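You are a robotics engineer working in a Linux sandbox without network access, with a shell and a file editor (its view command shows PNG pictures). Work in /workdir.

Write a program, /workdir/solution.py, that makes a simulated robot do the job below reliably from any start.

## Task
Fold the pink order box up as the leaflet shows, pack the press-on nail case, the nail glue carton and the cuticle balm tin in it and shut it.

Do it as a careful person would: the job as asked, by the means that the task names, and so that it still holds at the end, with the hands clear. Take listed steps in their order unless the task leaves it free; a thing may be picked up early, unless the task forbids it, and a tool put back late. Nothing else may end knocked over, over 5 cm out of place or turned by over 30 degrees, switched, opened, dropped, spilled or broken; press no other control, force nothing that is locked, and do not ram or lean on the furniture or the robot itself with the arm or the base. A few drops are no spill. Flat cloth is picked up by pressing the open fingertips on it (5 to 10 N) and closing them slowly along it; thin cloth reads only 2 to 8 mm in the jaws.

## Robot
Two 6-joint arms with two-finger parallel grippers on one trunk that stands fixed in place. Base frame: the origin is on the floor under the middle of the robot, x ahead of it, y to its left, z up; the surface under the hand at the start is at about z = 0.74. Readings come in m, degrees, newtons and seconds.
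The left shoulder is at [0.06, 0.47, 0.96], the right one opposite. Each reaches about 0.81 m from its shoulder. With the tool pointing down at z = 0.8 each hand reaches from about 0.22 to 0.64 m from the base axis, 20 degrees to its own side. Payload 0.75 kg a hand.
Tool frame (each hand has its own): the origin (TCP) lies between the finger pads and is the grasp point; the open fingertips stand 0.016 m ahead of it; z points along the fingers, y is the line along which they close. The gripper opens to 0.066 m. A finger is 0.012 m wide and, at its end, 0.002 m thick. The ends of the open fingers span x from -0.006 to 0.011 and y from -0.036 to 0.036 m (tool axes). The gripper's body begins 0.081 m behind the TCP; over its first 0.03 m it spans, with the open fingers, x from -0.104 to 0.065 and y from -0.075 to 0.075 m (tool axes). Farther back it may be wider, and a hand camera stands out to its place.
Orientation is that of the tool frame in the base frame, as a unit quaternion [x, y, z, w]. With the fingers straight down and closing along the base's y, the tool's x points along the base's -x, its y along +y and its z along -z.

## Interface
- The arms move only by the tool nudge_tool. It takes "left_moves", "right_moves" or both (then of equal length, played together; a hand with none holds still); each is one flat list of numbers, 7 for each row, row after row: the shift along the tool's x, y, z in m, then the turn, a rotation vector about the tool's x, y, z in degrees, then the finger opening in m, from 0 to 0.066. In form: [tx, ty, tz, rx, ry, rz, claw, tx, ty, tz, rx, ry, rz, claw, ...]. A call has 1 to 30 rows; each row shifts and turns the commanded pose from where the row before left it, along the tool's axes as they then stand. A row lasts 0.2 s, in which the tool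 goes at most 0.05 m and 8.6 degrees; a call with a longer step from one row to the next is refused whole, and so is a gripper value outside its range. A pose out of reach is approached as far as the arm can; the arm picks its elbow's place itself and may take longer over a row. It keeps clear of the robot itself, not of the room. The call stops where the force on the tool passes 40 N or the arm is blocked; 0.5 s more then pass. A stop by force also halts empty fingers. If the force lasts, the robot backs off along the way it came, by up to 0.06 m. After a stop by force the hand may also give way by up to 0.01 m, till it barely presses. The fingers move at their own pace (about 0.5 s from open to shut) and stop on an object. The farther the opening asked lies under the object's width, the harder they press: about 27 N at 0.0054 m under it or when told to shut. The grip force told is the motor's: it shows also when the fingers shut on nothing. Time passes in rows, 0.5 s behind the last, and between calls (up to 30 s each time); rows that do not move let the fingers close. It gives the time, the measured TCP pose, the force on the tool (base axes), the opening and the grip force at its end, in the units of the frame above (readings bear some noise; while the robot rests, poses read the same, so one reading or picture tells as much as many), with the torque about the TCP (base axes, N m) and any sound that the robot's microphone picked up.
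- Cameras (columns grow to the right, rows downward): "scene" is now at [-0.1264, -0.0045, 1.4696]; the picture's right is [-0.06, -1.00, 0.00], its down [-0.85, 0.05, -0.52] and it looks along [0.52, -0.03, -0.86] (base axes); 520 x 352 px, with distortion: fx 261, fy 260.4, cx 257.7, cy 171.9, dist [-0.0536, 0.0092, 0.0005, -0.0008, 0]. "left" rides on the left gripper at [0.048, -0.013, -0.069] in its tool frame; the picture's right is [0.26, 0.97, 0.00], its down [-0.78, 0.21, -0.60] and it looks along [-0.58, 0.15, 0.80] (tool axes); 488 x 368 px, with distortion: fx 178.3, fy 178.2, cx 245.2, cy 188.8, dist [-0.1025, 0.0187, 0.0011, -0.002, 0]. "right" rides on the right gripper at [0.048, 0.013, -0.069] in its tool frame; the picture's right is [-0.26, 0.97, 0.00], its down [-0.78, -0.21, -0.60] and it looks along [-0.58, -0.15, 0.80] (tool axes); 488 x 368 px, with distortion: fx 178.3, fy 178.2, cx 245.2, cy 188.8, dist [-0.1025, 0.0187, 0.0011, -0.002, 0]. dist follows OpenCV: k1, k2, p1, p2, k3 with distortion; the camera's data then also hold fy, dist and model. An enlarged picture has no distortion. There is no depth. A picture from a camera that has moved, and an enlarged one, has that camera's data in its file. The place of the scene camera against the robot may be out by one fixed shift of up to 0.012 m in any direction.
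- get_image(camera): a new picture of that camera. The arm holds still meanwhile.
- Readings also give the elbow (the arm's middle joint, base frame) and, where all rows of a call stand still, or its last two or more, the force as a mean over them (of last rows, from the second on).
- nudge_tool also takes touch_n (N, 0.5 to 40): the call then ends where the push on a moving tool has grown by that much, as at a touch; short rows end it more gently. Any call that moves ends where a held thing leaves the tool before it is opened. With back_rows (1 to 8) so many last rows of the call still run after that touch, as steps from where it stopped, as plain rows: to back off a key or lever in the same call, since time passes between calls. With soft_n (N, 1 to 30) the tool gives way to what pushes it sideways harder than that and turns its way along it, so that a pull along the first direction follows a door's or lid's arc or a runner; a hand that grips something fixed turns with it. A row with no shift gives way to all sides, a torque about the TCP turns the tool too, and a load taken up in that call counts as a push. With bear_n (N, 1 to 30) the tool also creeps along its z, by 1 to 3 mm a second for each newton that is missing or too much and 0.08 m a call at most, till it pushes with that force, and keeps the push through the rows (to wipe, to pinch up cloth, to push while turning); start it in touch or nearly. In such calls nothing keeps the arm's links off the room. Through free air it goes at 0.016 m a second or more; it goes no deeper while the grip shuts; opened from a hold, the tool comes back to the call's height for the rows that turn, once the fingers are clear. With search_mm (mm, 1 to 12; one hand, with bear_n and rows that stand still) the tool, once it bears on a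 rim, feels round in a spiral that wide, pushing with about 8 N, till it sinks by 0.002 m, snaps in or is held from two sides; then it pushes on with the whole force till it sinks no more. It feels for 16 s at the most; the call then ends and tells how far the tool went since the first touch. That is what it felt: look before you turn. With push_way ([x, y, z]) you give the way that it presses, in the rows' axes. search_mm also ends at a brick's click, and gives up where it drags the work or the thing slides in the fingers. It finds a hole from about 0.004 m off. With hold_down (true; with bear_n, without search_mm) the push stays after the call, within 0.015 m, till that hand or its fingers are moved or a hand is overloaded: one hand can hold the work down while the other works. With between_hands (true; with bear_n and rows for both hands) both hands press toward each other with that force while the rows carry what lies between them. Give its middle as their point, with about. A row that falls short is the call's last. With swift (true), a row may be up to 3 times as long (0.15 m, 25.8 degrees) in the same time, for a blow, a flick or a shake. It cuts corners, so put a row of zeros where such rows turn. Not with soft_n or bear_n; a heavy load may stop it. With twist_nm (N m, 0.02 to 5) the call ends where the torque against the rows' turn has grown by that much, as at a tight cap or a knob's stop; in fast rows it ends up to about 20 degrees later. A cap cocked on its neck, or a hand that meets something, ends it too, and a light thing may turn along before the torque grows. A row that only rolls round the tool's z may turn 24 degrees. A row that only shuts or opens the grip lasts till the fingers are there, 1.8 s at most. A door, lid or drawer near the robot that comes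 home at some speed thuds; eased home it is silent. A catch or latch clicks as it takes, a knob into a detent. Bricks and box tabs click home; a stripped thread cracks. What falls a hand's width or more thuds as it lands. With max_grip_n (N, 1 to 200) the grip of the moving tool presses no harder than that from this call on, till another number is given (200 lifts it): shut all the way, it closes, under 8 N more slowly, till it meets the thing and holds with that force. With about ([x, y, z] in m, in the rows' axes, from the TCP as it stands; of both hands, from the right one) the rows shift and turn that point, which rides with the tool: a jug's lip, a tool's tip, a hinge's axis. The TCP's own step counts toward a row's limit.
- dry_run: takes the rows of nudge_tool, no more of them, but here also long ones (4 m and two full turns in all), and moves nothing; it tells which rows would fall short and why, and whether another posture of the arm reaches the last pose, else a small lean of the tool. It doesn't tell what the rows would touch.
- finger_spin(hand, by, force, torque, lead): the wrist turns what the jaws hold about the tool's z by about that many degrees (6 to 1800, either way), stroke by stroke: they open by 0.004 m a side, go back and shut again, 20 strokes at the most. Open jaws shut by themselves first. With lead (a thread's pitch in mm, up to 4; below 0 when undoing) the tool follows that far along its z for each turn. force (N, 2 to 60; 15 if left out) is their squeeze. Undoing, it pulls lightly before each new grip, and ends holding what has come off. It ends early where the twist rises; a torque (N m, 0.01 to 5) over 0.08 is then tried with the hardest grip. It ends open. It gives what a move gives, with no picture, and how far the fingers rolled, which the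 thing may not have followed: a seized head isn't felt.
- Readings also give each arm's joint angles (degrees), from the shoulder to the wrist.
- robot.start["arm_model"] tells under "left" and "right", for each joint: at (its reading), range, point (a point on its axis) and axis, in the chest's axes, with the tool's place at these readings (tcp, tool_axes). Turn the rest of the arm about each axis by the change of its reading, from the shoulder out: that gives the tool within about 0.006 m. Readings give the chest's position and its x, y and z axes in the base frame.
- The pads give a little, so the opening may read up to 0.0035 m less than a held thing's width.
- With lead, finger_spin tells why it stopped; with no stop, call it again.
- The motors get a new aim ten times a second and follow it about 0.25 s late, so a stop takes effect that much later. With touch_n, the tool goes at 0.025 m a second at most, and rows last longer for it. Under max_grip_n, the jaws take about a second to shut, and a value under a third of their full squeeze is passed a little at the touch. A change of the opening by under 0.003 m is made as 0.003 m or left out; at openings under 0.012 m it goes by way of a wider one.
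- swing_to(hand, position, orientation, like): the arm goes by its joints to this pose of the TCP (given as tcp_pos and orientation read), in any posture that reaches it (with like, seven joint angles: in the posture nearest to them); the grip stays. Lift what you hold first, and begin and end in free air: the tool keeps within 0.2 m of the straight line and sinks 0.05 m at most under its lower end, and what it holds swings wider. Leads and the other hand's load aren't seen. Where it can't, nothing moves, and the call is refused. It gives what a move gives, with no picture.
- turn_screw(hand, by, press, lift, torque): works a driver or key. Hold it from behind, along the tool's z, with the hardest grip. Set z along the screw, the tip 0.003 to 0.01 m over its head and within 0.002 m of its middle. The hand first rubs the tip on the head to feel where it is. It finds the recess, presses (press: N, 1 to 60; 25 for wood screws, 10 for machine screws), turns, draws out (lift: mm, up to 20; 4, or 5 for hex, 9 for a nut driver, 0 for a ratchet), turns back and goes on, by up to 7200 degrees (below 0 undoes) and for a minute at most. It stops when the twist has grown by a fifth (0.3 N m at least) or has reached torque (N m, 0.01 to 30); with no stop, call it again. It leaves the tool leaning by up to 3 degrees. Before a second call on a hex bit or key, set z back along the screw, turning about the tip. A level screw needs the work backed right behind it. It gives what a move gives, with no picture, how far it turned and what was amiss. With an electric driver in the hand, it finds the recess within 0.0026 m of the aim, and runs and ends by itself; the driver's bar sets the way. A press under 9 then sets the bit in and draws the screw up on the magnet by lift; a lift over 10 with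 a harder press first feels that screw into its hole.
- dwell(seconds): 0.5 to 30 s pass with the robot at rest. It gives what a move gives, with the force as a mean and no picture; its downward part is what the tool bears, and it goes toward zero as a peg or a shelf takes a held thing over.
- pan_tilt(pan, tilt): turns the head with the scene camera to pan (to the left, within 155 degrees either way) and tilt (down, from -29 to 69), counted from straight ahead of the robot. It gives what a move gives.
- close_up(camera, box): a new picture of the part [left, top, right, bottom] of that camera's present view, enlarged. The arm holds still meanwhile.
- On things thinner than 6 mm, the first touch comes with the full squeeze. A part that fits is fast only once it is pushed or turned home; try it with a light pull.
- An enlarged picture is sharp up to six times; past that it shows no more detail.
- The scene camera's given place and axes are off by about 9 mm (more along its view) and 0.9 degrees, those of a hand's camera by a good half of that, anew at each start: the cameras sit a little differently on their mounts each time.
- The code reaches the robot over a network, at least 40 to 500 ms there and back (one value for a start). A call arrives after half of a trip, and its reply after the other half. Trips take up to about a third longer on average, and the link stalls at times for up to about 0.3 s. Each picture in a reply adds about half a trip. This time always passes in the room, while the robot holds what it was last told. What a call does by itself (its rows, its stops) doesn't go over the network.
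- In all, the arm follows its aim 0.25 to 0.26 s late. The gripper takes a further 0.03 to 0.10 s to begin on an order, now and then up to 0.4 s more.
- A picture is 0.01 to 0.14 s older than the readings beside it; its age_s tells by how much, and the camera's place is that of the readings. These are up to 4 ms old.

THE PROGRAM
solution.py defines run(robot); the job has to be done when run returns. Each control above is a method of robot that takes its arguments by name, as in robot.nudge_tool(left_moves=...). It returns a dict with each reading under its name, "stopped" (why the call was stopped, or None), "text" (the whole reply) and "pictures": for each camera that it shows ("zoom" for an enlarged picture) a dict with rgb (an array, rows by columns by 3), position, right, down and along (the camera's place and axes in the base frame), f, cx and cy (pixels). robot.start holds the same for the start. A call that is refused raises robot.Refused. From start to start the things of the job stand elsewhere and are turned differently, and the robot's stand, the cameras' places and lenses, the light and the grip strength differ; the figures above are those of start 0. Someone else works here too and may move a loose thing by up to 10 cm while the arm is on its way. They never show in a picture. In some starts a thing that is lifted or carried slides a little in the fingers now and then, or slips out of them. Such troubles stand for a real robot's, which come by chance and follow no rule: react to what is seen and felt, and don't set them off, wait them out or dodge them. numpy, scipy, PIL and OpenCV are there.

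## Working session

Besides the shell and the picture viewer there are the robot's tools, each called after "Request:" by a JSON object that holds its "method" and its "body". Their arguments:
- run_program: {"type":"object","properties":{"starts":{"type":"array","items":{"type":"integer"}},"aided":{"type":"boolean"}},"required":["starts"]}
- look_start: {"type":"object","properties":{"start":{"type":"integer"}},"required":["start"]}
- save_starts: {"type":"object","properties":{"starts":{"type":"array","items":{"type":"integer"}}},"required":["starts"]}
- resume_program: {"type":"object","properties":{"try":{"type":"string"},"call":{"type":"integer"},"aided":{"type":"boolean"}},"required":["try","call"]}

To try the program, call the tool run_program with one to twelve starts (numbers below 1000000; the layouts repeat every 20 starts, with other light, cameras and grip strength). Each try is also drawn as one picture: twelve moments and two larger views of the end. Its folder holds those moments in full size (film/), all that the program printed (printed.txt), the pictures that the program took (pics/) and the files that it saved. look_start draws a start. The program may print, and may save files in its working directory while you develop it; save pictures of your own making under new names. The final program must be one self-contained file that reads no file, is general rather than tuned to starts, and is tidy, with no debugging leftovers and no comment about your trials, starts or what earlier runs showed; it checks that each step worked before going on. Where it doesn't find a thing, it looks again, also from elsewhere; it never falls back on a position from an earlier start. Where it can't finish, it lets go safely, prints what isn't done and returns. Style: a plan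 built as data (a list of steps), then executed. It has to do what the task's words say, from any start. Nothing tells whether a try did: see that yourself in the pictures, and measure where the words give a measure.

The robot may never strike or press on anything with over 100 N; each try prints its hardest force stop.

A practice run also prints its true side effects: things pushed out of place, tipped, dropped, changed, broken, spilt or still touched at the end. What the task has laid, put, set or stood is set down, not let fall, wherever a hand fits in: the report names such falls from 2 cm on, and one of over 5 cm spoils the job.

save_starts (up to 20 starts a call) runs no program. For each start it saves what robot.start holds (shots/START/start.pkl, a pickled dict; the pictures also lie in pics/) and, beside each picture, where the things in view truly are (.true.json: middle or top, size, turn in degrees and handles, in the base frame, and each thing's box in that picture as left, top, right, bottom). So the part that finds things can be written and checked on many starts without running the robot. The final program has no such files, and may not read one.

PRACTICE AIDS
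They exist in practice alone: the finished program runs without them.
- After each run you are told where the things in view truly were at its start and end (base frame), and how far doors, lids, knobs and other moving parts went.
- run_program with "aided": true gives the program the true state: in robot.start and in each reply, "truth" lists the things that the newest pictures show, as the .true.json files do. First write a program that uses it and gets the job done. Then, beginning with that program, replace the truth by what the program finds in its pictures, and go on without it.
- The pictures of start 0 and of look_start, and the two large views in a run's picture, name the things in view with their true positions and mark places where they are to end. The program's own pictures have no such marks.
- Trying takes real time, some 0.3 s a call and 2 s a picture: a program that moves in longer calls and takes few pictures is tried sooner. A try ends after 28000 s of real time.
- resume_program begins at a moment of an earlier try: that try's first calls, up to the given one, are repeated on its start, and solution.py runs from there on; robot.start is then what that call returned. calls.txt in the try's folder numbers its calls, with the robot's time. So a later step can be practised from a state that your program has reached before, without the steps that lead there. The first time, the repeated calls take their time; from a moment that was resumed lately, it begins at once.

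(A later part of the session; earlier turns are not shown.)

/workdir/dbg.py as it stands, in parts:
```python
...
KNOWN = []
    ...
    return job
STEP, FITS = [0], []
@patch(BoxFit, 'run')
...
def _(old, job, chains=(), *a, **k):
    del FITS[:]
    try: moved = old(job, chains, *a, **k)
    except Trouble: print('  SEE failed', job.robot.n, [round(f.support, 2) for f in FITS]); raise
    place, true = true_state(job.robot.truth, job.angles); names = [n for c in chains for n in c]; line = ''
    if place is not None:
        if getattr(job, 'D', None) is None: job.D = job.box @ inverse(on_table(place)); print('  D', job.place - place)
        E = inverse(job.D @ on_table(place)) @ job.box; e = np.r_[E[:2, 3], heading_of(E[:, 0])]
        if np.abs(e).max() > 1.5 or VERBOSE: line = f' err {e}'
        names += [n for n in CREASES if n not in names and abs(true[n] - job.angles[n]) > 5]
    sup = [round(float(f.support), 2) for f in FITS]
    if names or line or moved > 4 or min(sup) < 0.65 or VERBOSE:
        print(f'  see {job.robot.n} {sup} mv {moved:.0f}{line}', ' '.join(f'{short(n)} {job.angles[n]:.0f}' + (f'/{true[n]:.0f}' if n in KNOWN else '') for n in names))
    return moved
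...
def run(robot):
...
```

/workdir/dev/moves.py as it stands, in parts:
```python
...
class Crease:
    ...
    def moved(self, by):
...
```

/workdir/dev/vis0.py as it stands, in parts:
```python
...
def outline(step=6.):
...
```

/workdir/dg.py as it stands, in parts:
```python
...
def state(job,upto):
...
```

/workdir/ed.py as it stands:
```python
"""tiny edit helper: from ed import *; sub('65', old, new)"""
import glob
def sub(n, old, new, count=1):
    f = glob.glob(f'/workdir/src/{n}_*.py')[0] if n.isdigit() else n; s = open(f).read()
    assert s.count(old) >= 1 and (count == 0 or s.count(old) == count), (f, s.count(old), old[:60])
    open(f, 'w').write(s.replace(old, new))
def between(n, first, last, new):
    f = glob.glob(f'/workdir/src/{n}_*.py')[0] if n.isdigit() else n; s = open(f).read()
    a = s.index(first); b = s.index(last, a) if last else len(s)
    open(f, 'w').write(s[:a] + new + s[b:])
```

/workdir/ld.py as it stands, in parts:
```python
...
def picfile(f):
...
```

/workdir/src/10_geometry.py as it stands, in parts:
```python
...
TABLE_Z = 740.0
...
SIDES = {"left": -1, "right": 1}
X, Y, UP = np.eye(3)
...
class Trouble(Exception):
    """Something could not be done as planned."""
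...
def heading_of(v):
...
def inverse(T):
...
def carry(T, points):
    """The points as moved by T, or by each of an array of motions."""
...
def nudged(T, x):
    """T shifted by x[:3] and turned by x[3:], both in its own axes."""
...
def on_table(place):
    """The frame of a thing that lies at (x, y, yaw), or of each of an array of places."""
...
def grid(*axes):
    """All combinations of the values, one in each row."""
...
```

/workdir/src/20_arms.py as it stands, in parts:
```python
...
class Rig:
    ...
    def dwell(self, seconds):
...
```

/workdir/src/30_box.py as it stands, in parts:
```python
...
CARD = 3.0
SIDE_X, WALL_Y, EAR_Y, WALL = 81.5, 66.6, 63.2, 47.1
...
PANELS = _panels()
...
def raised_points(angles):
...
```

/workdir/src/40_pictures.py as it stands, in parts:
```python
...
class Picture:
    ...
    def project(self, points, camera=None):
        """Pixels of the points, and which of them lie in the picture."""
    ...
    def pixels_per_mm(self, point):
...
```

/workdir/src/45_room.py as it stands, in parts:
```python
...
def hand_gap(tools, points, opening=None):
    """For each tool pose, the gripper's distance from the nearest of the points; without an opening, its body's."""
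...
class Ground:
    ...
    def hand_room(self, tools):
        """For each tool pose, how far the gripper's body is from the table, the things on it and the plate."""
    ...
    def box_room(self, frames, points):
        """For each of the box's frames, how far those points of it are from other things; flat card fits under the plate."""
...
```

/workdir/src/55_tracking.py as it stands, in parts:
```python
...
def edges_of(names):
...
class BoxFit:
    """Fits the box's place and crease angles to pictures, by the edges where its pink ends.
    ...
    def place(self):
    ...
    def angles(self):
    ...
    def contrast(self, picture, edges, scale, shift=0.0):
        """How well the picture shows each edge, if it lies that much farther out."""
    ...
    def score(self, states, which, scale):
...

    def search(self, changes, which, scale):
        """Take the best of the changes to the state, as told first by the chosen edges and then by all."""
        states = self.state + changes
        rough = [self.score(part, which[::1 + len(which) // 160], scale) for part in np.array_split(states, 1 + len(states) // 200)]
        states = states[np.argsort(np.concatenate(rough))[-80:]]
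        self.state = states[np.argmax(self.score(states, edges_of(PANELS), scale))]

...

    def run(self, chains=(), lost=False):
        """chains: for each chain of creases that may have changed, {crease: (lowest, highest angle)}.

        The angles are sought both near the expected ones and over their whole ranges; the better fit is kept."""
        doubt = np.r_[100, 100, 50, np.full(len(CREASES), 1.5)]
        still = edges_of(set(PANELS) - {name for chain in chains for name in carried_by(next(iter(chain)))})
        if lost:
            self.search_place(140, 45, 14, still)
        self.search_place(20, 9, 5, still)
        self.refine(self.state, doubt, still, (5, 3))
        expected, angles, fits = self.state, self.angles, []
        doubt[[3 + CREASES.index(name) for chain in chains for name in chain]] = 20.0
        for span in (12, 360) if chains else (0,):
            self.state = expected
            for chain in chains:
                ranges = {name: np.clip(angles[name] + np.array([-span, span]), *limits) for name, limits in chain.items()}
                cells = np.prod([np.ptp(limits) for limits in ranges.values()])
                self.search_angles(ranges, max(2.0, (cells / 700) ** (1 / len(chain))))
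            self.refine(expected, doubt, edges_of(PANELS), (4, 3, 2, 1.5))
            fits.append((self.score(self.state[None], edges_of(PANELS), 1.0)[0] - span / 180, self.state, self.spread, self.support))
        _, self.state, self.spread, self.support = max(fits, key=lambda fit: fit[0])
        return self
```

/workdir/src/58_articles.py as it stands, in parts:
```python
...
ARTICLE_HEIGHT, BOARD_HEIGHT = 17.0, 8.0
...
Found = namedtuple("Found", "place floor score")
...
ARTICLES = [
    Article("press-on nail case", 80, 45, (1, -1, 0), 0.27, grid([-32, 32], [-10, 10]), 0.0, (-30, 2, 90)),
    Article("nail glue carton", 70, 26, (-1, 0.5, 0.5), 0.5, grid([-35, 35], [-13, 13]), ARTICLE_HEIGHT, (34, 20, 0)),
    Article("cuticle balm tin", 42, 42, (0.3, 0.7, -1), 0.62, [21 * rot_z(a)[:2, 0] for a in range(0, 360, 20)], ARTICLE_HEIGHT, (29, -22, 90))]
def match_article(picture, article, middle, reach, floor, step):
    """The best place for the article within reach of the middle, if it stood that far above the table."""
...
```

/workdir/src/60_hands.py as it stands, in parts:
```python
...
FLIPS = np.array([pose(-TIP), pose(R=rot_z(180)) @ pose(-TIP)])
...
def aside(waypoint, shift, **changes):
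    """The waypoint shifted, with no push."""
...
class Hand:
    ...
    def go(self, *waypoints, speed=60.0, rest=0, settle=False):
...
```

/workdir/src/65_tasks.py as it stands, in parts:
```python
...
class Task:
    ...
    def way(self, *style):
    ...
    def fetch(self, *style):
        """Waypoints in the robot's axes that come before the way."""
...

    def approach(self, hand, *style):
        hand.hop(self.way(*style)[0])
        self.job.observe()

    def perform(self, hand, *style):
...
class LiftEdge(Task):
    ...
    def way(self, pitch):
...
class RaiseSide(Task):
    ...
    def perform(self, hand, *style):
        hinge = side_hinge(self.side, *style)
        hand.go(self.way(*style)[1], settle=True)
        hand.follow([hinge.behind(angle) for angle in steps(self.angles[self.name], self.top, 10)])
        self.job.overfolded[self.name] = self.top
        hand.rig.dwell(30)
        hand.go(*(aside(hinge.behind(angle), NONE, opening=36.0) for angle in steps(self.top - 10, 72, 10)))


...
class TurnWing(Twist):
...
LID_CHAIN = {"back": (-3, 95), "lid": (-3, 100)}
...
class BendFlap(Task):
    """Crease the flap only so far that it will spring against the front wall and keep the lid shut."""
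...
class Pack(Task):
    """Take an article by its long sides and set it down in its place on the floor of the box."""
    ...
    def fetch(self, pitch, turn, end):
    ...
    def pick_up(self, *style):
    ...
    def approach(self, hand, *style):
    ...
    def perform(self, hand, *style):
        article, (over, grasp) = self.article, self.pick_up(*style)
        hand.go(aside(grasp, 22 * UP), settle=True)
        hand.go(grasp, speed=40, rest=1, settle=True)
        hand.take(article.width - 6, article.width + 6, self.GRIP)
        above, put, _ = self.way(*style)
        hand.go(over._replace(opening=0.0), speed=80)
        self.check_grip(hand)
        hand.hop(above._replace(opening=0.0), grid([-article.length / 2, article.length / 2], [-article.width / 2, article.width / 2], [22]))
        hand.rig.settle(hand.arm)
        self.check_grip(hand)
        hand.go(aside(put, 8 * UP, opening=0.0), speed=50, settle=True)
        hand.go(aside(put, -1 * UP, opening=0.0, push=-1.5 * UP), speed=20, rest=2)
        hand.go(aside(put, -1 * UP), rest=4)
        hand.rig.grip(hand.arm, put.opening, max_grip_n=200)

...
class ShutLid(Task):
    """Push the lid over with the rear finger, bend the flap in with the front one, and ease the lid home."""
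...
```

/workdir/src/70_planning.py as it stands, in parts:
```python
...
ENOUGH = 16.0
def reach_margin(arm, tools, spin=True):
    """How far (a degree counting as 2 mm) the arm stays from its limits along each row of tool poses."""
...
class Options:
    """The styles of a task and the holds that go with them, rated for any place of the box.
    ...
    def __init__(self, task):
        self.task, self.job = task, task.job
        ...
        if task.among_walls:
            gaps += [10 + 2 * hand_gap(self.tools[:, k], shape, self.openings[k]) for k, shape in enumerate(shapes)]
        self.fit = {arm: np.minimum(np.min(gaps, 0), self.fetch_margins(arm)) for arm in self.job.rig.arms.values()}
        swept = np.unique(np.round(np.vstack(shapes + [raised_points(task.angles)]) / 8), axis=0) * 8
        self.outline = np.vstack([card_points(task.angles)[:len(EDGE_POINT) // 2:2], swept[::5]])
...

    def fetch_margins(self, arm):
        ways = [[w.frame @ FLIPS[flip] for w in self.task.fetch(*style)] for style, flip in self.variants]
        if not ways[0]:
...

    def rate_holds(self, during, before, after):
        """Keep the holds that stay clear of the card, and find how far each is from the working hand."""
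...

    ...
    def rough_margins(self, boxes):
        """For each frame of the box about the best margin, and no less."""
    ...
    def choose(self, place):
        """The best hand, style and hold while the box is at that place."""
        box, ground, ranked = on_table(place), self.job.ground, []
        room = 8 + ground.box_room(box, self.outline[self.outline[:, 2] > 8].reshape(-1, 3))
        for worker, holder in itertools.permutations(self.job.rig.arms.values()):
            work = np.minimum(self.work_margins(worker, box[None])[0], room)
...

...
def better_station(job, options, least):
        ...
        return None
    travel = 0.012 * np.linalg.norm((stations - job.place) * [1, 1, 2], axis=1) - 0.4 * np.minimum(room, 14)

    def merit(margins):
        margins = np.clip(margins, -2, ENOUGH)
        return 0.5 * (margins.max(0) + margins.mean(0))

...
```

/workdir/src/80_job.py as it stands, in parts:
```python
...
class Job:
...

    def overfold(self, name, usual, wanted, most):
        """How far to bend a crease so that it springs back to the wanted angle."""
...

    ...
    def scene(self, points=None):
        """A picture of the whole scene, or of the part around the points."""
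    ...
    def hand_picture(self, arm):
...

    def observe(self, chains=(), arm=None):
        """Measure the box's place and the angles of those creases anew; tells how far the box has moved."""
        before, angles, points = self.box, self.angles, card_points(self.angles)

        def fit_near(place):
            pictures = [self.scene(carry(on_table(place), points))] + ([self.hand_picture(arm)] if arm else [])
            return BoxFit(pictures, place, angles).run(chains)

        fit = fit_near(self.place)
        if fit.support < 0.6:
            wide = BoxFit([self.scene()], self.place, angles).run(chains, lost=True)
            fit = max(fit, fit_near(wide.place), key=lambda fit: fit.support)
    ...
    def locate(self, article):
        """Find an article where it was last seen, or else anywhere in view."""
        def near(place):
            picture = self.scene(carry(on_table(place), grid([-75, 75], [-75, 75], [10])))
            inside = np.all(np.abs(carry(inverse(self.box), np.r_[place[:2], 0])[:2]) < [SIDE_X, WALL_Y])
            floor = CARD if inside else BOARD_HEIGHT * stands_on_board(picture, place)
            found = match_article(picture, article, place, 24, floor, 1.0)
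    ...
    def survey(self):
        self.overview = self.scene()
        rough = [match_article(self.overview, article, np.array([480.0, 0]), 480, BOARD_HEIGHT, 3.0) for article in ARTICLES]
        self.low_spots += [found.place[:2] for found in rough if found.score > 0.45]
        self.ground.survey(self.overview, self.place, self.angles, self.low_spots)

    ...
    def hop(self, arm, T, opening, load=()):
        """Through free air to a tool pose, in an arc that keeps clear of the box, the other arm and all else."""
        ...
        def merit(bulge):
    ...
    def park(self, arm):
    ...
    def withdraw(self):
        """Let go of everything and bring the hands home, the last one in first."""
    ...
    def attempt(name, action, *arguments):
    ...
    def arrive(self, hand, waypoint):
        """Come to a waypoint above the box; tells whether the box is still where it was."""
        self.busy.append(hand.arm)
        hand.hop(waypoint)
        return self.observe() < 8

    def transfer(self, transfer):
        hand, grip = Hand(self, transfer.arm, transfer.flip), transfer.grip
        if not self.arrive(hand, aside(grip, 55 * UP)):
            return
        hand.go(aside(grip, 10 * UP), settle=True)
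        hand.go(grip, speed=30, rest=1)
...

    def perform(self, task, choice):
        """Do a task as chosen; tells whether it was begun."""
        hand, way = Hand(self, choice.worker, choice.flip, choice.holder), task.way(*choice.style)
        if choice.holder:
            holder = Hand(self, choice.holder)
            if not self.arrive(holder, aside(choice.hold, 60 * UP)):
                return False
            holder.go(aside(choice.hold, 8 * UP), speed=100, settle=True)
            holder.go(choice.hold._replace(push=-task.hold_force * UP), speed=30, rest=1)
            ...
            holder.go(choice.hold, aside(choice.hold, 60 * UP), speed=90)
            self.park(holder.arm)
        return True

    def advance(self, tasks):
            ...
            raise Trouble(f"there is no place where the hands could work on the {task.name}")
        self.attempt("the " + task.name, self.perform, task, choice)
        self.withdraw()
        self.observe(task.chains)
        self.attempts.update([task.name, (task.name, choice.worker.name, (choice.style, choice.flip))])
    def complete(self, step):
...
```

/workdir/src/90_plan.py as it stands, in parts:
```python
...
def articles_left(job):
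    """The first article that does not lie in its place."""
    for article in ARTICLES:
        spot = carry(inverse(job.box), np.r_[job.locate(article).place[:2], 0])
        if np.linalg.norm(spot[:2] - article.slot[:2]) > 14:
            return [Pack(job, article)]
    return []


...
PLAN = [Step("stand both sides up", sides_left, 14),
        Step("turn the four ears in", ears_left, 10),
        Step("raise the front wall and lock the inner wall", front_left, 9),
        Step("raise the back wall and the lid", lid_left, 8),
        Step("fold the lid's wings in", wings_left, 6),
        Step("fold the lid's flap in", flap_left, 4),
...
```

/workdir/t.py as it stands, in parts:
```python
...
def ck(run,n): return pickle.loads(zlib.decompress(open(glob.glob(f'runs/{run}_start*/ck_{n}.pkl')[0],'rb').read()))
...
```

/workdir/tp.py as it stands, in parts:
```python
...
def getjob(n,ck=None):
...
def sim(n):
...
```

```bash
cd /workdir && ls runs | tail -20; ls runs/081_start5; ls runs/081_start5/pics | head -50; cat src/40_pictures.py | head -70; cat tp.py
```

```text
071_start5
072_start0
072_start1
072_start19
072_start2
072_start3
072_start4
072_start6
072_start7
072_start8
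072_start9
073_start5
074_start5
075_start5
076_start5
077_start5
078_start5
079_start5
080_start5
081_start5
calls.txt
ck_439.pkl
ck_493.pkl
ck_551.pkl
ck_588.pkl
ck_609.pkl
ck_635.pkl
ck_676.pkl
film
film.png
pics
printed.txt
solution.py
494_zoom.json
494_zoom.png
495_scene.json
495_scene.png
498_zoom.json
498_zoom.png
509_zoom.json
509_zoom.png
511_zoom.json
511_zoom.png
516_zoom.json
516_zoom.png
549_zoom.json
549_zoom.png
550_scene.json
550_scene.png
553_zoom.json
553_zoom.png
566_zoom.json
566_zoom.png
568_zoom.json
568_zoom.png
575_zoom.json
575_zoom.png
608_zoom.json
608_zoom.png
612_zoom.json
612_zoom.png
620_zoom.json
620_zoom.png
646_zoom.json
646_zoom.png
650_zoom.json
650_zoom.png
654_zoom.json
654_zoom.png
669_zoom.json
669_zoom.png
672_zoom.json
672_zoom.png
676_zoom.json
676_zoom.png
696_zoom.json
696_zoom.png
697_scene.json
697_scene.png
700_zoom.json
700_zoom.png
715_zoom.json
715_zoom.png
# ---------------------------------------------------------------- pictures

class Picture:
    """One picture with its lens. Camera poses have x to the right, y down and z along the view.

    free marks the pixels that are well away from anything as dark as the robot."""

    def __init__(self, data):
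        self.rgb = np.asarray(data["rgb"])
        self.size = np.array(self.rgb.shape[1::-1])
        self.focal = np.array([data["f"], data.get("fy", data["f"])], float)
        self.centre = np.array([data["cx"], data["cy"]], float)
        self.dist = np.array(data.get("dist", np.zeros(5)), float)
        axes = np.stack([data["right"], data["down"], data["along"]], 1)
        self.given = pose(np.array(data["position"]) * 1000, Rotation.from_matrix(axes).as_matrix())
        self.camera = self.given
        dark = ((self.grey < 75) & (self.magenta < 20)).astype(np.uint8)
        dark = cv2.morphologyEx(dark, cv2.MORPH_OPEN, np.ones((5, 5), np.uint8))
        self.free = 1 - cv2.dilate(dark, np.ones((9, 9), np.uint8)).astype(np.float32)

    @property
    def grey(self):
        return self.rgb.astype(np.float32).mean(2)

    @property
    def magenta(self):
        return self.rgb.astype(np.float32) @ np.array([1, -2, 1], np.float32)

    def project(self, points, camera=None):
        """Pixels of the points, and which of them lie in the picture."""
        d = carry(inverse(self.camera if camera is None else camera), points)
        x, y = np.moveaxis(d[..., :2] / np.maximum(d[..., 2:], 0.1), -1, 0)
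        k1, k2, p1, p2, _ = self.dist
        r2 = x * x + y * y
        gain = 1 + k1 * np.minimum(r2, 4) + k2 * np.minimum(r2, 4) ** 2
        uv = np.stack([x * gain + 2 * p1 * x * y + p2 * (r2 + 2 * x * x), y * gain + p1 * (r2 + 2 * y * y) + 2 * p2 * x * y], -1)
        uv = np.clip(uv * self.focal + self.centre, -3000, 3000)
        return uv, (d[..., 2] > 10) & (r2 < 4) & np.all((uv > 3) & (uv < self.size - 4), -1)

    def pixels_per_mm(self, point):
        return self.focal[0] / np.linalg.norm(point - self.camera[:3, 3])

    @staticmethod
    def at_pixels(layer, uv, border=cv2.BORDER_CONSTANT):
        rows = uv.astype(np.float32).reshape(-1, *uv.shape[-2:])
        return cv2.remap(layer, rows, None, cv2.INTER_LINEAR, borderMode=border).reshape(uv.shape[:-1] + layer.shape[2:])

    def at_points(self, layer, points):
        """A layer's values where the points are seen; zero outside the picture."""
        uv, seen = self.project(points)
        return self.at_pixels(layer, np.where(seen[..., None], uv, -9))

    def shows(self, points):
        """Which of the points are in the picture and hidden neither by an arm nor by the robot's plate."""
        eye = self.camera[:3, 3]
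        at_plate = points[..., 0] + (eye[0] - points[..., 0]) * np.clip((PLATE_TOP - points[..., 2]) / (eye[2] - points[..., 2]), 0, 1)
        return (self.at_points(self.free, points) > 0.9) & (at_plate > PLATE_X)

    def top_view(self, xs, ys, z, layer=None):
        """The level plane at height z, as an array [x, y]."""
        layer = self.rgb.astype(np.float32) if layer is None else layer
        return self.at_points(layer, grid(xs, ys, [z]).reshape(len(xs), len(ys), 3))

    def cover(self, solids):
        """The pixels that the solids, each given by its corners, take up."""
        mask = np.zeros(self.rgb.shape[:2], np.float32)
        for corners in solids:
            cv2.fillConvexPoly(mask, cv2.convexHull(np.round(self.project(corners)[0]).astype(np.int32)), 1.0)
        return mask

"""offline planner test: python3 tp.py starts..."""
from ld import *
import ld, zlib
G=ld.load(); globals().update({k:v for k,v in G.items() if not k.startswith('__')})
class R:
    Refused=KeyError
def getjob(n,ck=None):
    st=pickle.load(open(f'shots/{n%20}/start.pkl','rb')); r=R(); r.start=st; job=Job(r)
    f=ck or min(glob.glob(f'runs/0[67]*_start{n}/ck_5?.pkl')); s=pickle.loads(zlib.decompress(open(f,'rb').read()))
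    for k,v in s.pop('arms').items(): vars(job.rig.arms[k]).update(v)
    vars(job.ground).update({k: v.astype(float) if v.dtype.kind=='f' else v for k,v in s.pop('ground').items()})
    job.place,job.angles,job.scene_fix=s['place'],s['angles'],s['scene_fix']
    p=Picture(st['pictures']['scene'])
    job.found={a.name:match_article(p,a,np.array([480.,0]),480,8,3.) for a in ARTICLES}
    return job
def sim(n):
    job=getjob(n); packed=set(); out=[f'{n}: {job.place}']
    def arts(job): return [Pack(job,a) for a in ARTICLES if a.name not in packed][:1]
    for step in PLAN:
        moved=False; line=[]; t0=time.time()
        for _ in range(step.rounds):
            tasks=(arts if 'pack' in step.goal else step.tasks)(job)
            if not tasks: break
            options=[Options(t) for t in tasks]; ch=[o.choose(job.place) for o in options]; k=int(np.argmax([min(c.margin,9) for c in ch])); c=ch[k]
            if c.margin<(3 if moved else 9):
                tr=better_station(job,options,max(c.margin+2,0))
                if tr: job.place=tr.route[-1]; moved=True; line.append(f'({c.margin:.0f})>>{tr.arm.name[0]}{job.place.round().astype(int).tolist()}'.replace(' ','')); continue
                line.append('NOMOVE')
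            moved=False; line.append(f"{''.join(w[0] for w in tasks[k].name.split())}:{c.worker.name[0].upper()}{c.style[0]}m{c.margin:.0f}"); job.angles.update(tasks[k].outcome); packed.add(tasks[k].name)
        out.append(' '.join(line)+(' %.0fs'%(time.time()-t0) if time.time()-t0>15 else ''))
    print(' | '.join(out),flush=True)
if __name__=='__main__':
    for n in sys.argv[1:]: sim(int(n))
```

```bash
cd /workdir && cat > e1.py <<'EOF'
from ed import *
sub('55','''    def search(self, changes, which, scale):''','''    def merit(self, state, scale=1.0):
        """The score of all edges, where those that are seen on top of each other count only once."""
        total = 0.0
        for picture in self.pictures:
            edges = self.edges(picture, state[None], edges_of(PANELS))
            gains = self.contrast(picture, edges, scale, np.array([-0.8, 0.8])[:, None, None] * scale).max(0)[edges.usable] - 0.3
            seen = picture.project(edges.point[edges.usable])[0] / picture.pixels_per_mm(on_table(state[:3])[:3, 3])
            total += np.sum(gains / np.maximum(1 - np.linalg.norm(seen[:, None] - seen, axis=-1) / 6, 0).sum(1))
        return total

    def search(self, changes, which, scale):''')
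sub('55','''        states = states[np.argsort(np.concatenate(rough))[-80:]]
        self.state = states[np.argmax(self.score(states, edges_of(PANELS), scale))]''','''        self.state = max(states[np.argsort(np.concatenate(rough))[-60:]], key=lambda state: self.merit(state, scale))''')
sub('55','''self.score(self.state[None], edges_of(PANELS), 1.0)[0] - span / 180''','''self.merit(self.state) - span / 180''')
sub('dbg.py','''    del FITS[:]
    try: moved''','''    del FITS[:]; before = (job.place.copy(), dict(job.angles))
    try: moved''')
sub('dbg.py','''        if np.abs(e).max() > 1.5''','''        W = job.D @ on_table(place)
        OBS.append(dict(n=job.robot.n, before=before, chains=chains, keys=[int(p.rgb.sum()) for p in FITS[0].pictures], cams=[p.camera for p in FITS[0].pictures], place=np.r_[W[:2, 3], heading_of(W[:, 0])], true={k: true[k] for k in KNOWN}))
        pickle.dump(OBS, open('obs.pkl', 'wb'))
        if np.abs(e).max() > 1.5''')
sub('dbg.py','STEP, FITS = [0], []','STEP, FITS, OBS = [0], [], []')
EOF
python3 e1.py; cat > t1.py <<'EOF'
from t import *
s=ck('081',676); p=picfile('runs/081_start5/pics/738_zoom.png'); p.camera=nudged(p.given,s['scene_fix'])
A=dict(s['angles']); 
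for w in (90,0,56):
  A['left wing']=w
  for chains in ([LID_CHAIN,{'left wing':(-20,125)}],[LID_CHAIN,{'left wing':(78,102)}],[LID_CHAIN,{'left wing':(50,60)}]):
    t0=time.time(); fit=BoxFit([p],s['place'],A).run(chains); print(w,fit.place,round(fit.angles['left wing']),round(fit.angles['lid']),round(fit.support,2),round(fit.merit(fit.state),1),round(time.time()-t0,1))
EOF
python3 t1.py
```

```text
90 [324.7 -94.5 -33.8] 92 32 0.85 45.1 1.5
90 [324.7 -94.5 -33.8] 92 32 0.85 45.1 1.4
90 [324.8 -94.3 -33.8] 56 33 0.82 43.9 1.3
0 [324.7 -94.5 -33.8] 92 32 0.85 45.3 1.5
0 [324.7 -94.5 -33.8] 92 32 0.85 45.4 1.3
0 [324.8 -94.3 -33.8] 56 33 0.82 43.9 1.3
56 [324.8 -94.3 -33.8] 56 33 0.8 43.8 1.7
56 [324.7 -94.5 -33.8] 92 32 0.85 45.1 1.4
56 [324.8 -94.3 -33.8] 56 33 0.8 43.8 1.4
```

```bash
cd /workdir && cat dg.py; cat runs/081_start5/printed.txt | tail -22
```

```text
from tp import *
def state(job,upto):
    A=job.angles
    for s in SIDES: A.update({s+' side':89.5,s+' front ear':89.5,s+' back ear':90.})
    if upto=='front': A.update(CurlFront.outcome); return
    A.update(BuildFront.outcome); A.update(RaiseLid.outcome)
    if upto=='wings': return
    for s in SIDES: A[s+' wing']=90.
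    if upto=='flap': return
    A.update(BendFlap.outcome)
def diag(task,place=None,show=3):
    job=task.job; o=Options(task); ways={s:task.way(*s) for s in task.styles}; W=ways[task.styles[0]]
    shapes=[raised_points({**task.angles,**w.angles}) for w in W]
    body=np.array([hand_gap(o.tools[:,k],s)-3 for k,s in enumerate(shapes)]).T
    fing=np.array([hand_gap(o.tools[:,k],s,o.openings[k]) for k,s in enumerate(shapes)]).T
    print('==',task.name)
    for v in range(min(len(o.variants),show*2)):
        print(o.variants[v],'body',body[v].round().astype(int),'fing' ,fing[v].round().astype(int) if task.among_walls else '','pair',None if task.holds is None else o.pairs[v].max().round())
    return o
if __name__=='__main__':
    job=getjob(5); state(job,'front'); diag(BuildFront('fw',job))
    state(job,'wings'); diag(TurnWing(job,'left')); diag(TurnWing(job,'right'))
    state(job,'pack')
    for a in ARTICLES: diag(Pack(job,a),show=4)
    diag(ShutLid('lid',job))
  see 588 [0.87] mv 3 err [0.7 1.6 0.2] back -1/-0 lid 12/11 flap -1/1 top 98/89
@588 t1404 back wall: R(-8, 35)0 m8 hold [-28. -59.  52.] lean 32 cpu 1
  see 591 [0.89] mv 0 top 98/89
  see 595 [0.87] mv 1 top 98/89
  see 609 [0.76] mv 2 err [0.4 1.7 0.1] back 29/29 lid 31/32 flap 3/1 top 98/89
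@609 t1492 right wing: R(27,)0 m16 hold [-40. -25.   3.] lean 14 cpu 2
  see 612 [0.77] mv 0 top 98/89
  see 616 [0.78] mv 1 top 98/89
  see 635 [0.81] mv 2 err [0.2 1.7 0.1] back 29/28 lid 30/32 rw 90/90 top 98/89
@635 t1585 move R [ 339.  -94. -141.] > [ 339. -110.  -97.] > [323. -94. -33.] cpu 2
  see 639 [0.84] mv 0 top 98/89
  see 654 [0.89] mv 2 err [ 2.1 -1.3  0.2] top 98/89
@635 t1626 left wing: L(27,)1 m16 hold [0. 0. 3.] lean 0 cpu 3
  see 656 [0.87] mv 0 err [ 2.1 -0.8  0.1] top 98/89
  see 660 [0.9] mv 0 err [ 2.2 -0.6  0.1] top 98/89
  see 676 [0.82] mv 2 err [ 2.3 -1.   0. ] back 26 lid 33/35 lw 56/90 top 98/89 flap 3/-4
@676 t1714 left wing: L(27,)1 m16 hold [40. 20.  3.] lean 0 cpu 1
  see 679 [0.79] mv 1 err [ 2.  -0.3  0.1] top 98/89
  see 686 [0.77] mv 0 err [2.1 0.  0.1] top 98/89 flap 3/-4 lw 56/90
Trouble with the left wing: the left hand closed to 0.0 mm.
  see 700 [0.77] mv 1 err [ 2.3 -1.  -0. ] back 26 lid 33/36 lw 57/90 top 98/89 flap 3/-4
STOPPED debug stop step 4 call 700
```

View /workdir/runs/081_start5/film.png

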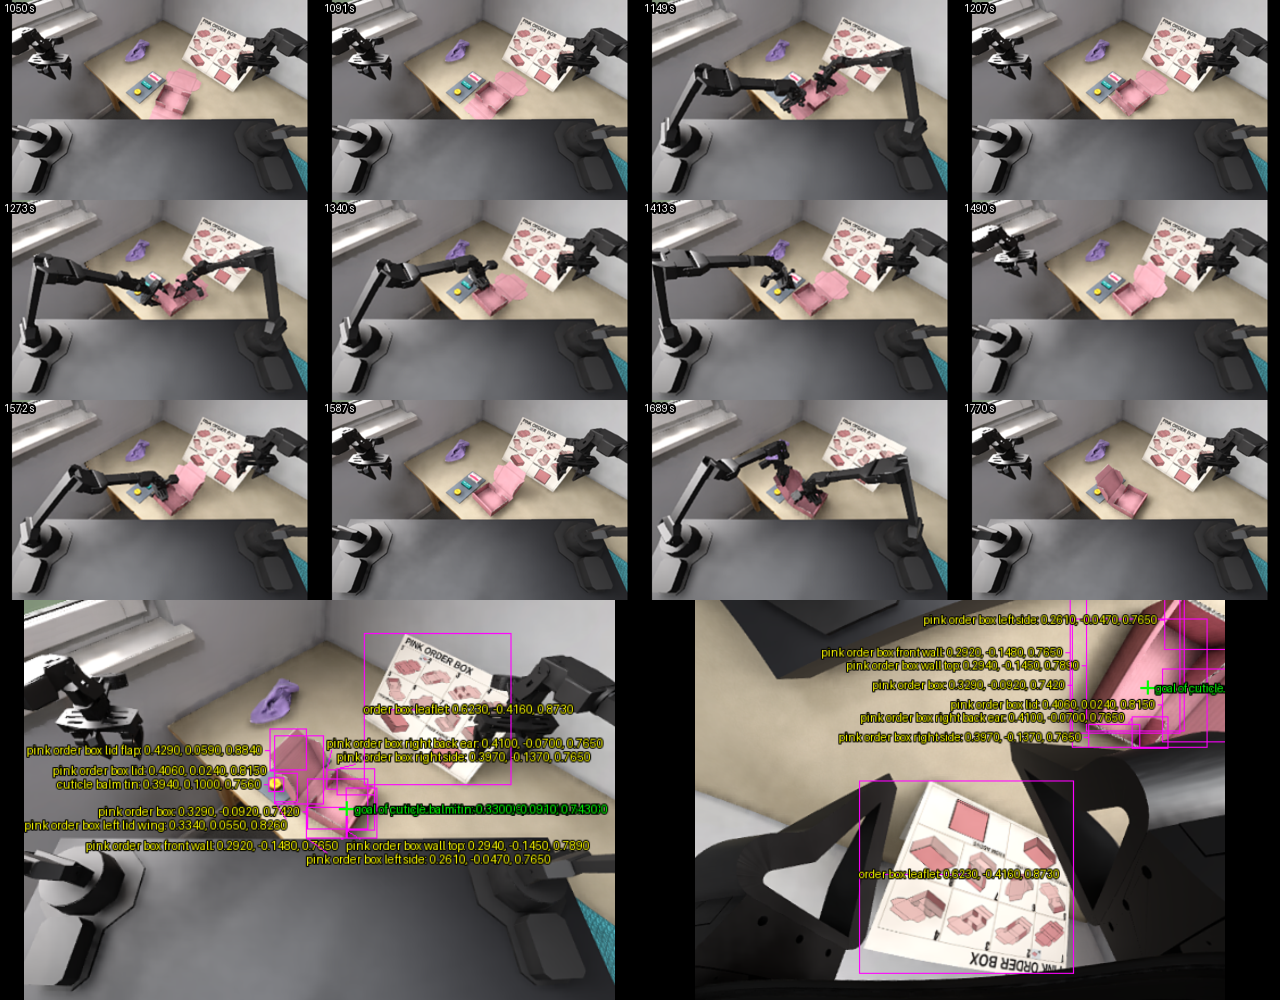

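```bash
cd /workdir && cat > t2.py <<'EOF'
from dg import *
import sys
def bestmap(job,task,yaws):
    o=Options(task); out=[]
    for yaw in yaws:
        st=grid(np.arange(264,521,16),np.arange(-400,400,16),[yaw]); room=job.ground.box_room(on_table(st),o.outline); st=st[room>2]
        if not len(st): out.append(f'{yaw}:none'); continue
        r=o.rough_margins(on_table(st)); ks=np.argsort(-r)[:4]; ch=[o.choose(st[k]) for k in ks]; j=int(np.argmax([c.margin for c in ch]))
        out.append(f'{yaw}:{ch[j].worker.name[0]}{ch[j].margin:.0f}/{r.max():.0f}({st[ks[j]][0]:.0f},{st[ks[j]][1]:.0f})n{(r>7).sum()}')
    print(task.name,' '.join(out),flush=True)
if __name__=='__main__':
  for n in sys.argv[1:]:
    job=getjob(int(n)); print(n,job.place,[f.place for f in job.found.values()]); state(job,'wings'); yaws=list(range(-200,-20,20))
    for s in SIDES: bestmap(job,TurnWing(job,s),yaws)
    state(job,'flap'); bestmap(job,BendFlap('flap',job),yaws)
    state(job,'pack'); job.place=np.array([300,-900.,0])
    for a in ARTICLES: bestmap(job,Pack(job,a),yaws)
    bestmap(job,ShutLid('lid',job),yaws)
EOF
python3 t2.py 5 3
```

```text
5 [ 321.  -138.8 -146.2] [array([513.,  30.,  48.]), array([462.,  78.,  42.]), array([402., 126.,   0.])]
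left wing -200:r10/10(360,-80)n9 -180:r10/10(312,-112)n26 -160:r10/10(296,-160)n8 -140:l-13/-7(328,-352)n0 -120:l-13/-5(296,-320)n0 -100:l-13/-6(296,-336)n0 -80:l-13/-13(280,-400)n0 -60:l13/16(296,0)n2 -40:l16/16(312,-64)n4
right wing -200:r10/10(360,-144)n19 -180:r10/10(312,-80)n4 -160:r12/12(392,-128)n13 -140:r16/16(312,-160)n36 -120:r15/16(296,-160)n50 -100:r16/16(280,-160)n42 -80:r16/16(280,-160)n28 -60:r10/9(296,-192)n1 -40:l-13/-9(312,-192)n0
flap -200:r18/31(344,-80)n27 -180:r19/33(296,-48)n50 -160:r21/33(312,-64)n36 -140:r22/37(312,-48)n36 -120:r15/34(296,-48)n49 -100:r18/30(280,-80)n37 -80:l12/12(280,-64)n3 -60:l15/38(312,-96)n23 -40:l22/38(312,-96)n28
press-on nail case -200:r13/13(328,-400)n161 -180:r13/13(280,-400)n202 -160:r13/13(296,-400)n158 -140:r13/13(312,-368)n142 -120:r13/13(296,-400)n153 -100:r13/13(280,-384)n163 -80:r13/13(280,-304)n158 -60:r13/13(296,-160)n41 -40:r13/13(360,-400)n44
nail glue carton -200:l14/18(328,-48)n167 -180:l16/22(280,-32)n202 -160:r11/11(296,-400)n149 -140:l21/22(520,240)n138 -120:l18/22(520,224)n154 -100:l18/21(280,-64)n163 -80:l18/21(280,-80)n183 -60:l22/22(520,224)n186 -40:l22/22(520,192)n181
cuticle balm tin -200:l14/22(328,-80)n22 -180:l22/22(328,-128)n41 -160:l22/22(328,-112)n34 -140:l15/22(344,-96)n36 -120:l22/22(328,-80)n21 -100:l13/16(280,-48)n3 -80:r5/5(280,-288)n0 -60:l22/22(520,224)n3 -40:l22/22(520,208)n4
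lid -200:r14/14(328,-240)n88 -180:r12/14(280,-160)n125 -160:r7/14(296,-192)n101 -140:r2/14(312,-128)n96 -120:r-6/14(296,-112)n49 -100:r9/13(408,-144)n57 -80:l-16/13(312,-160)n29 -60:l-7/5(312,-80)n0 -40:l7/7(312,-80)n2
3 [ 327.3 -120.5 -139.6] [array([540., -24.,  36.]), array([498.,  33.,  36.]), array([447.,  93.,   0.])]
left wing -200:r10/10(360,-80)n10 -180:r10/10(312,-160)n35 -160:r10/10(296,-160)n8 -140:l-13/-6(312,-288)n0 -120:r-13/-7(520,240)n0 -100:l-13/-7(280,-320)n0 -80:l-13/-6(312,-336)n0 -60:l15/16(296,0)n5 -40:l16/16(312,-64)n6
right wing -200:r10/10(360,-144)n17 -180:r10/10(312,-80)n12 -160:r16/16(392,-112)n20 -140:r16/16(312,-160)n50 -120:r15/16(296,-160)n55 -100:r16/16(280,-160)n43 -80:r16/16(280,-160)n28 -60:r10/9(296,-192)n1 -40:r-13/-6(312,-64)n0
flap -200:r18/31(344,-64)n26 -180:r22/34(296,-16)n64 -160:r15/34(296,32)n54 -140:r22/37(312,0)n50 -120:r15/37(296,-32)n49 -100:r18/32(280,-64)n45 -80:l15/25(280,-32)n8 -60:l15/38(296,-80)n32 -40:l22/38(312,-96)n37
press-on nail case -200:r14/16(328,-400)n159 -180:r16/16(280,-400)n206 -160:r15/16(296,-384)n163 -140:r16/16(312,-368)n155 -120:r15/16(296,-400)n150 -100:r16/16(280,-352)n160 -80:r16/16(280,-160)n161 -60:r15/16(296,-96)n81 -40:r16/16(408,-352)n96
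nail glue carton -200:r14/16(328,-352)n159 -180:r16/16(280,-160)n206 -160:r15/16(296,-144)n160 -140:r14/14(312,-368)n149 -120:r15/16(296,-400)n148 -100:r16/16(280,-400)n160 -80:r16/16(280,-400)n188 -60:r15/16(296,-400)n192 -40:r16/16(312,-400)n176
cuticle balm tin -200:l14/22(328,-80)n136 -180:l22/22(328,-80)n174 -160:l22/22(360,-96)n128 -140:l22/22(312,-32)n139 -120:l22/22(328,-80)n113 -100:l18/22(280,-32)n117 -80:l15/22(280,-32)n74 -60:l15/18(296,-16)n16 -40:l19/22(520,224)n82
lid -200:r14/14(328,-240)n88 -180:r12/14(280,-160)n143 -160:r7/14(296,-192)n114 -140:r4/14(312,-176)n112 -120:r-8/14(296,-96)n53 -100:r10/14(424,-176)n76 -80:r-16/14(280,-64)n40 -60:l-15/13(296,-32)n2 -40:l7/7(344,-80)n3
```

```bash
cd /workdir && cat > e1.py <<'EOF'
from ed import *
sub('70','''        self.fit = {arm: np.minimum(np.min(gaps, 0), self.fetch_margins(arm)) for arm in self.job.rig.arms.values()}
''','''        self.fetches = np.array([[w.frame @ FLIPS[flip] for w in task.fetch(*style)] for style, flip in self.variants])
        self.fit = {arm: np.min(gaps, 0) for arm in self.job.rig.arms.values()}
        for arm in self.fit if self.fetches.size else ():
            self.fit[arm] = np.min([self.fit[arm], reach_margin(arm, self.fetches), self.job.ground.hand_room(self.fetches).min(1)], 0)
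''')
between('70','    def fetch_margins','    def rate_holds','''    def fetch_room(self, box):
        if not self.fetches.size:
            return 99.0
        opening = self.task.fetch(*self.task.styles[0])[0].opening
        return 14 + 2 * hand_gap(self.fetches, carry(box, raised_points(self.task.angles)), opening).min(1)

''')
sub('70','''        room = 8 + ground.box_room(box, self.outline[self.outline[:, 2] > 8].reshape(-1, 3))
''','''        room = np.minimum(8 + ground.box_room(box, self.outline[self.outline[:, 2] > 8]), self.fetch_room(box))
''')
sub('70','''    travel = 0.012 * np.linalg.norm((stations - job.place) * [1, 1, 2], axis=1) - 0.4 * np.minimum(room, 14)

    def merit(margins):
        margins = np.clip(margins, -2, ENOUGH)
''','''    tall = carry(on_table(stations), raised_points(job.angles)[::4])
    waiting = np.reshape([found.place for found in job.found.values() if not job.contains(found.place)], (-1, 3))
    shade = np.minimum(tall[..., None, 2] - TABLE_Z, 100) - np.linalg.norm(tall[..., None, :2] - waiting[:, :2], axis=-1)
    travel = 0.012 * np.linalg.norm((stations - job.place) * [1, 1, 2], axis=1) - 0.4 * np.minimum(room, 14)
    travel += 0.1 * shade.max((1, 2), initial=0)

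    def merit(margins):
        margins = np.interp(margins, [-2, 10, 25], [-2, 10, 14])
''')
sub('80','''    def overfold(self''','''    def contains(self, place):
        return np.all(np.abs(carry(inverse(self.box), np.r_[place[:2], 0])[:2]) < [SIDE_X, WALL_Y])

    def overfold(self''')
sub('80','''            inside = np.all(np.abs(carry(inverse(self.box), np.r_[place[:2], 0])[:2]) < [SIDE_X, WALL_Y])
            floor = CARD if inside else''','''            floor = CARD if self.contains(place) else''')
sub('80','''        rough = [match_article(self.overview, article, np.array([480.0, 0]), 480, BOARD_HEIGHT, 3.0) for article in ARTICLES]
        self.low_spots += [found.place[:2] for found in rough if found.score > 0.45]
''','''        for article in ARTICLES:
            rough = match_article(self.overview, article, np.array([480.0, 0]), 480, BOARD_HEIGHT, 3.0)
            if rough.score > 0.45 and not self.contains(rough.place):
                self.low_spots.append(rough.place[:2])
                self.found[article.name] = rough
''')
sub('80','''    def observe(self, chains=(), arm=None):
        """Measure the box's place and the angles of those creases anew; tells how far the box has moved."""''','''    def observe(self, chains=(), trust=0.0):
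        """Measure the box's place and the angles of those creases anew; tells how far the box has moved."""''')
sub('80','''            pictures = [self.scene(carry(on_table(place), points))] + ([self.hand_picture(arm)] if arm else [])
            return BoxFit(pictures, place, angles).run(chains)
''','''            return BoxFit([self.scene(carry(on_table(place), points))], place, angles).run(chains, trust)
''')
sub('80','.run(chains, lost=True)','.run(chains, trust, lost=True)')
sub('80','''        self.attempt("the " + task.name, self.perform, task, choice)
        self.withdraw()
        self.observe(task.chains)''','''        smooth = self.attempt("the " + task.name, self.perform, task, choice)
        self.withdraw()
        self.observe(task.chains, trust=4.0 * smooth)''')
sub('55','''def run(self, chains=(), lost=False):''','''def run(self, chains=(), trust=0.0, lost=False):''')
sub('55','''the better fit is kept."""''','''the better fit is kept,
        with the trust counting for the first."""''')
sub('55','''self.merit(self.state) - span / 180''','''self.merit(self.state) + trust * (span < 360)''')
sub('80','''    def perform(self, task, choice):
        """Do a task as chosen; tells whether it was begun."""
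''','''    def perform(self, task, choice):
''')
sub('80','''            if not self.arrive(holder, aside(choice.hold, 60 * UP)):
                return False
''','''            self.arrive(holder, aside(choice.hold, 60 * UP))
''')
sub('80','''            self.park(holder.arm)
        return True
''','''            self.park(holder.arm)
''')
sub('80','''        """Come to a waypoint above the box; tells whether the box is still where it was."""
        self.busy.append(hand.arm)
        hand.hop(waypoint)
        return self.observe() < 8
''','''        """Come to a waypoint above the box, and see that the box is still where it was."""
        self.busy.append(hand.arm)
        hand.hop(waypoint)
        if self.observe() > 8:
            raise Trouble("the box has been moved")
''')
sub('80','''        if not self.arrive(hand, aside(grip, 55 * UP)):
            return
''','''        self.arrive(hand, aside(grip, 55 * UP))
''')
sub('80','''        self.busy.append(hand.arm)
        task.approach(hand, *choice.style)
''','''        self.arrive(hand, task.entry(*choice.style))
''')
sub('65','''    def approach(self, hand, *style):
        hand.hop(self.way(*style)[0])
        self.job.observe()
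''','''    def entry(self, *style):
        return self.way(*style)[0]
''')
between('65','''    def approach(self, hand, *style):
        hand.hop(self.pick_up''','''        hand.go(aside(grasp, 22 * UP), settle=True)''','''    def entry(self, *style):
        return self.pick_up(*style)[0]

    def perform(self, hand, *style):
        article, (over, grasp) = self.article, self.pick_up(*style)
        now = self.job.locate(article)
        if now.score > 0.45 and np.linalg.norm(now.place[:2] - self.found.place[:2]) > 6:
            raise Trouble("it has been moved")
''')
sub('65','''        self.job.overfolded[self.name] = self.top
        hand.rig.dwell(self.wait)''','''        if hand.arm.gap < 0.5:
            raise Trouble("it slipped out of the fingers")
        self.job.overfolded[self.name] = self.top
        hand.rig.dwell(self.wait)''')
between('tp.py','def sim(n)',"if __name__",'''def sim(n):
    job=getjob(n); packed=set(); out=[f'{n}: {job.place}']; line=[]
    def arts(job): return [Pack(job,a) for a in ARTICLES if a.name not in packed][:1]
    def transfer(tr): job.place=tr.route[-1]; line.append(f'>>{tr.arm.name[0]}{job.place.round().astype(int).tolist()}'.replace(' ',''))
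    def perform(task,c):
        line.append(f"{''.join(w[0] for w in task.name.split())}:{c.worker.name[0].upper()}{c.style[0]}m{c.margin:.0f}"); job.angles.update(task.outcome); packed.add(task.name)
        if task.name=='front wall': job.rig.clicks=2
        if isinstance(task,Pack): job.found[task.name]=Found(np.r_[job.place[:2],0],3,1)
    job.transfer,job.perform=transfer,perform; job.survey=job.observe=job.withdraw=lambda *a,**k:0
    for step in PLAN:
        line[:]=[]; t0=time.time()
        try: job.complete(step._replace(tasks=arts) if 'pack' in step.goal else step)
        except Trouble as e: out.append(' '.join(line)+' STOP '+str(e)); break
        out.append(' '.join(line)+(' %.0fs'%(time.time()-t0) if time.time()-t0>15 else ''))
    print(' | '.join(out),flush=True)
''')
EOF
python3 e1.py; (python3 tp.py 5 3 4 0 1 2 > o1.txt &  python3 tp.py 19 6 7 8 9 > o2.txt; wait); cat o1.txt o2.txt
```

```text
5: [ 321.  -138.8 -146.2] | lse:R-24m17 ls:L16m19 >>r[321,-139,-134] rse:R24m20 >>r[369,-123,-122] rs:R8m19 | lbe:R0m16 rbe:R0m21 rfe:R0m14 >>r[305,-107,-118] lfe:L0m22 | >>r[305,-107,-154] wt:L-16m17 >>r[353,-75,-134] fw:L0m11 | le:R0m17 >>r[321,-75,-146] bw:R0m22 | rw:R27m16 >>r[321,-91,-166] lw:R27m10 | f:R0m17 | pnc:R-30m13 ngc:R-30m11 cbt:L12m22 | l:R-16m14
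3: [ 327.3 -120.5 -139.6] | lse:L24m22 ls:L8m16 rse:R24m16 >>r[375,-104,-136] rs:R8m17 | lbe:R0m17 rbe:R0m22 rfe:R0m14 >>r[327,-56,-148] lfe:L0m22 | wt:L-16m15 fw:L-16m9 | le:R0m22 bw:R0m22 | rw:R27m16 >>r[311,-56,-168] lw:R27m10 | f:R0m20 | pnc:R-30m16 ngc:R-30m16 cbt:L0m20 | l:R-16m10
4: [ 334.2 -138.6 -153.8] | lse:R0m14 ls:R0m16 >>r[334,-139,-142] rse:R24m20 >>r[366,-139,-122] rs:R8m19 | lbe:R0m22 rbe:R0m21 rfe:R0m14 >>r[302,-107,-118] lfe:L0m22 | >>r[350,-91,-154] wt:L0m17 fw:L-16m8 | le:R0m21 bw:R-16m16 | rw:R27m16 >>r[350,-91,-174] lw:R27m10 | f:R0m19 | pnc:R-30m16 ngc:R-30m14 cbt:L12m22 | l:R-16m10
0: [ 335.1 -199.2 -127.7] | rse:R0m11 >>r[367,-151,-128] lse:L24m14 ls:L24m15 rs:R8m16 | lbe:R0m22 rbe:R0m22 rfe:R0m14 >>r[367,-215,-196] lfe:R0m22 | >>r[319,-167,-208] wt:L24m17 >>r[319,-135,-204] fw:L24m11 | >>r[303,-39,-168] le:R0m22 bw:R0m22 | lw:R27m10 >>r[335,-103,-148] rw:R27m16 | f:R0m19 | pnc:R-30m16 ngc:R-30m12 cbt:L22m22 | l:R-16m7
1: [ 304.8 -130.7 -151.6] | lse:L24m16 ls:L16m17 >>r[337,-147,-140] rse:R16m16 >>r[369,-83,-128] rs:R8m18 | rbe:R0m22 rfe:R0m14 >>r[321,-99,-140] lbe:R0m22 lfe:L0m15 | >>r[353,-83,-144] wt:L0m17 fw:L-24m14 | le:R0m22 bw:R-24m17 | rw:R27m16 >>r[353,-99,-172] lw:R27m10 | f:R0m19 | pnc:R-30m16 ngc:R-30m16 cbt:L12m21 | l:R-16m14
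2: [ 328.5 -139.1 -164.7] | lse:R0m19 ls:R0m16 >>r[329,-107,-129] rse:R24m19 >>r[361,-107,-125] rs:R8m18 | lbe:R0m16 rbe:R0m20 rfe:R0m14 >>r[297,-107,-113] lfe:L0m22 | >>r[345,-107,-149] wt:L0m16 >>r[345,-91,-145] fw:L-24m14 | le:R-8m16 >>r[329,-75,-157] bw:R0m22 | rw:R27m11 >>r[329,-75,-169] lw:R27m10 | f:R0m22 | pnc:R-30m16 ngc:R-30m16 cbt:L12m22 | l:R-16m14
19: [ 357.6   97.8 -106.8] | lse:L0m22 ls:L0m18 rse:R0m18 rs:R-8m17 | lbe:L0m16 rfe:L0m17 >>l[358,82,-135] rbe:R0m22 lfe:L0m22 | >>l[358,66,-139] wt:L0m17 fw:L-24m14 | le:R0m22 bw:R-16m22 | >>l[390,82,-231] lw:R27m10 rw:L27m16 | >>l[422,82,-243] f:R24m22 | pnc:L0m16 ngc:L0m22 cbt:L0m22 | >>l[390,82,-311] l:L-16m14
6: [ 313.  -147.7 -137.4] | lse:L24m18 ls:L16m17 rse:R24m8 >>r[361,-132,-117] rs:R8m19 | lbe:R0m21 rbe:R0m22 rfe:R0m14 >>r[329,-100,-121] lfe:L0m9 | >>r[361,-84,-141] wt:L0m17 fw:L-24m13 | le:R0m22 >>r[345,-68,-145] bw:R0m22 | rw:R27m16 >>r[313,-68,-165] lw:R27m10 | f:R0m20 | pnc:R-22m16 ngc:R-22m17 cbt:L0m17 | l:R-16m10
7: [ 297.7 -139.5 -127.7] | lse:L16m22 ls:L16m18 rse:R24m17 >>r[362,-124,-132] rs:R0m16 | lbe:R0m19 rbe:R0m19 rfe:R0m14 >>r[330,-188,-184] lfe:R0m17 | >>r[298,-172,-188] wt:L24m16 >>r[314,-140,-208] fw:L24m11 | >>r[298,-76,-172] le:R0m22 bw:R0m11 | lw:R27m10 >>r[314,-92,-152] rw:R27m16 | f:R0m18 | pnc:R-22m16 ngc:R-22m19 cbt:L12m13 | l:R-16m7
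8: [ 324.3 -129.3 -126.5] | lse:L16m22 ls:L16m18 rse:R16m16 >>r[372,-129,-122] rs:R8m19 | lbe:R0m17 rbe:R0m21 rfe:R0m14 >>r[308,-113,-142] lfe:L0m10 | >>r[340,-113,-146] wt:L0m17 >>r[340,-81,-150] fw:L-24m15 | le:R0m19 bw:R0m22 | rw:R27m15 >>r[340,-81,-170] lw:R27m10 | f:R0m19 | pnc:R-30m16 ngc:R-30m11 cbt:L12m22 | l:R-16m14
9: [ 306.9 -147.1 -138.4] | lse:L24m20 ls:L16m17 >>r[339,-131,-142] rse:R24m20 >>r[371,-131,-122] rs:R8m19 | lbe:R0m18 rbe:R0m21 rfe:R0m14 >>r[339,-99,-118] lfe:L0m15 | >>r[355,-99,-146] wt:L0m17 >>r[355,-83,-142] fw:L-24m14 | le:R0m22 bw:R0m16 | rw:R27m16 >>r[339,-99,-170] lw:R27m10 | f:R0m19 | pnc:R-22m16 ngc:R-22m15 cbt:L12m20 | l:R-16m10
```

```bash
cd /workdir && python3 mk.py from=081:635 tries=2 v=1
```

```text
2241 lines
```

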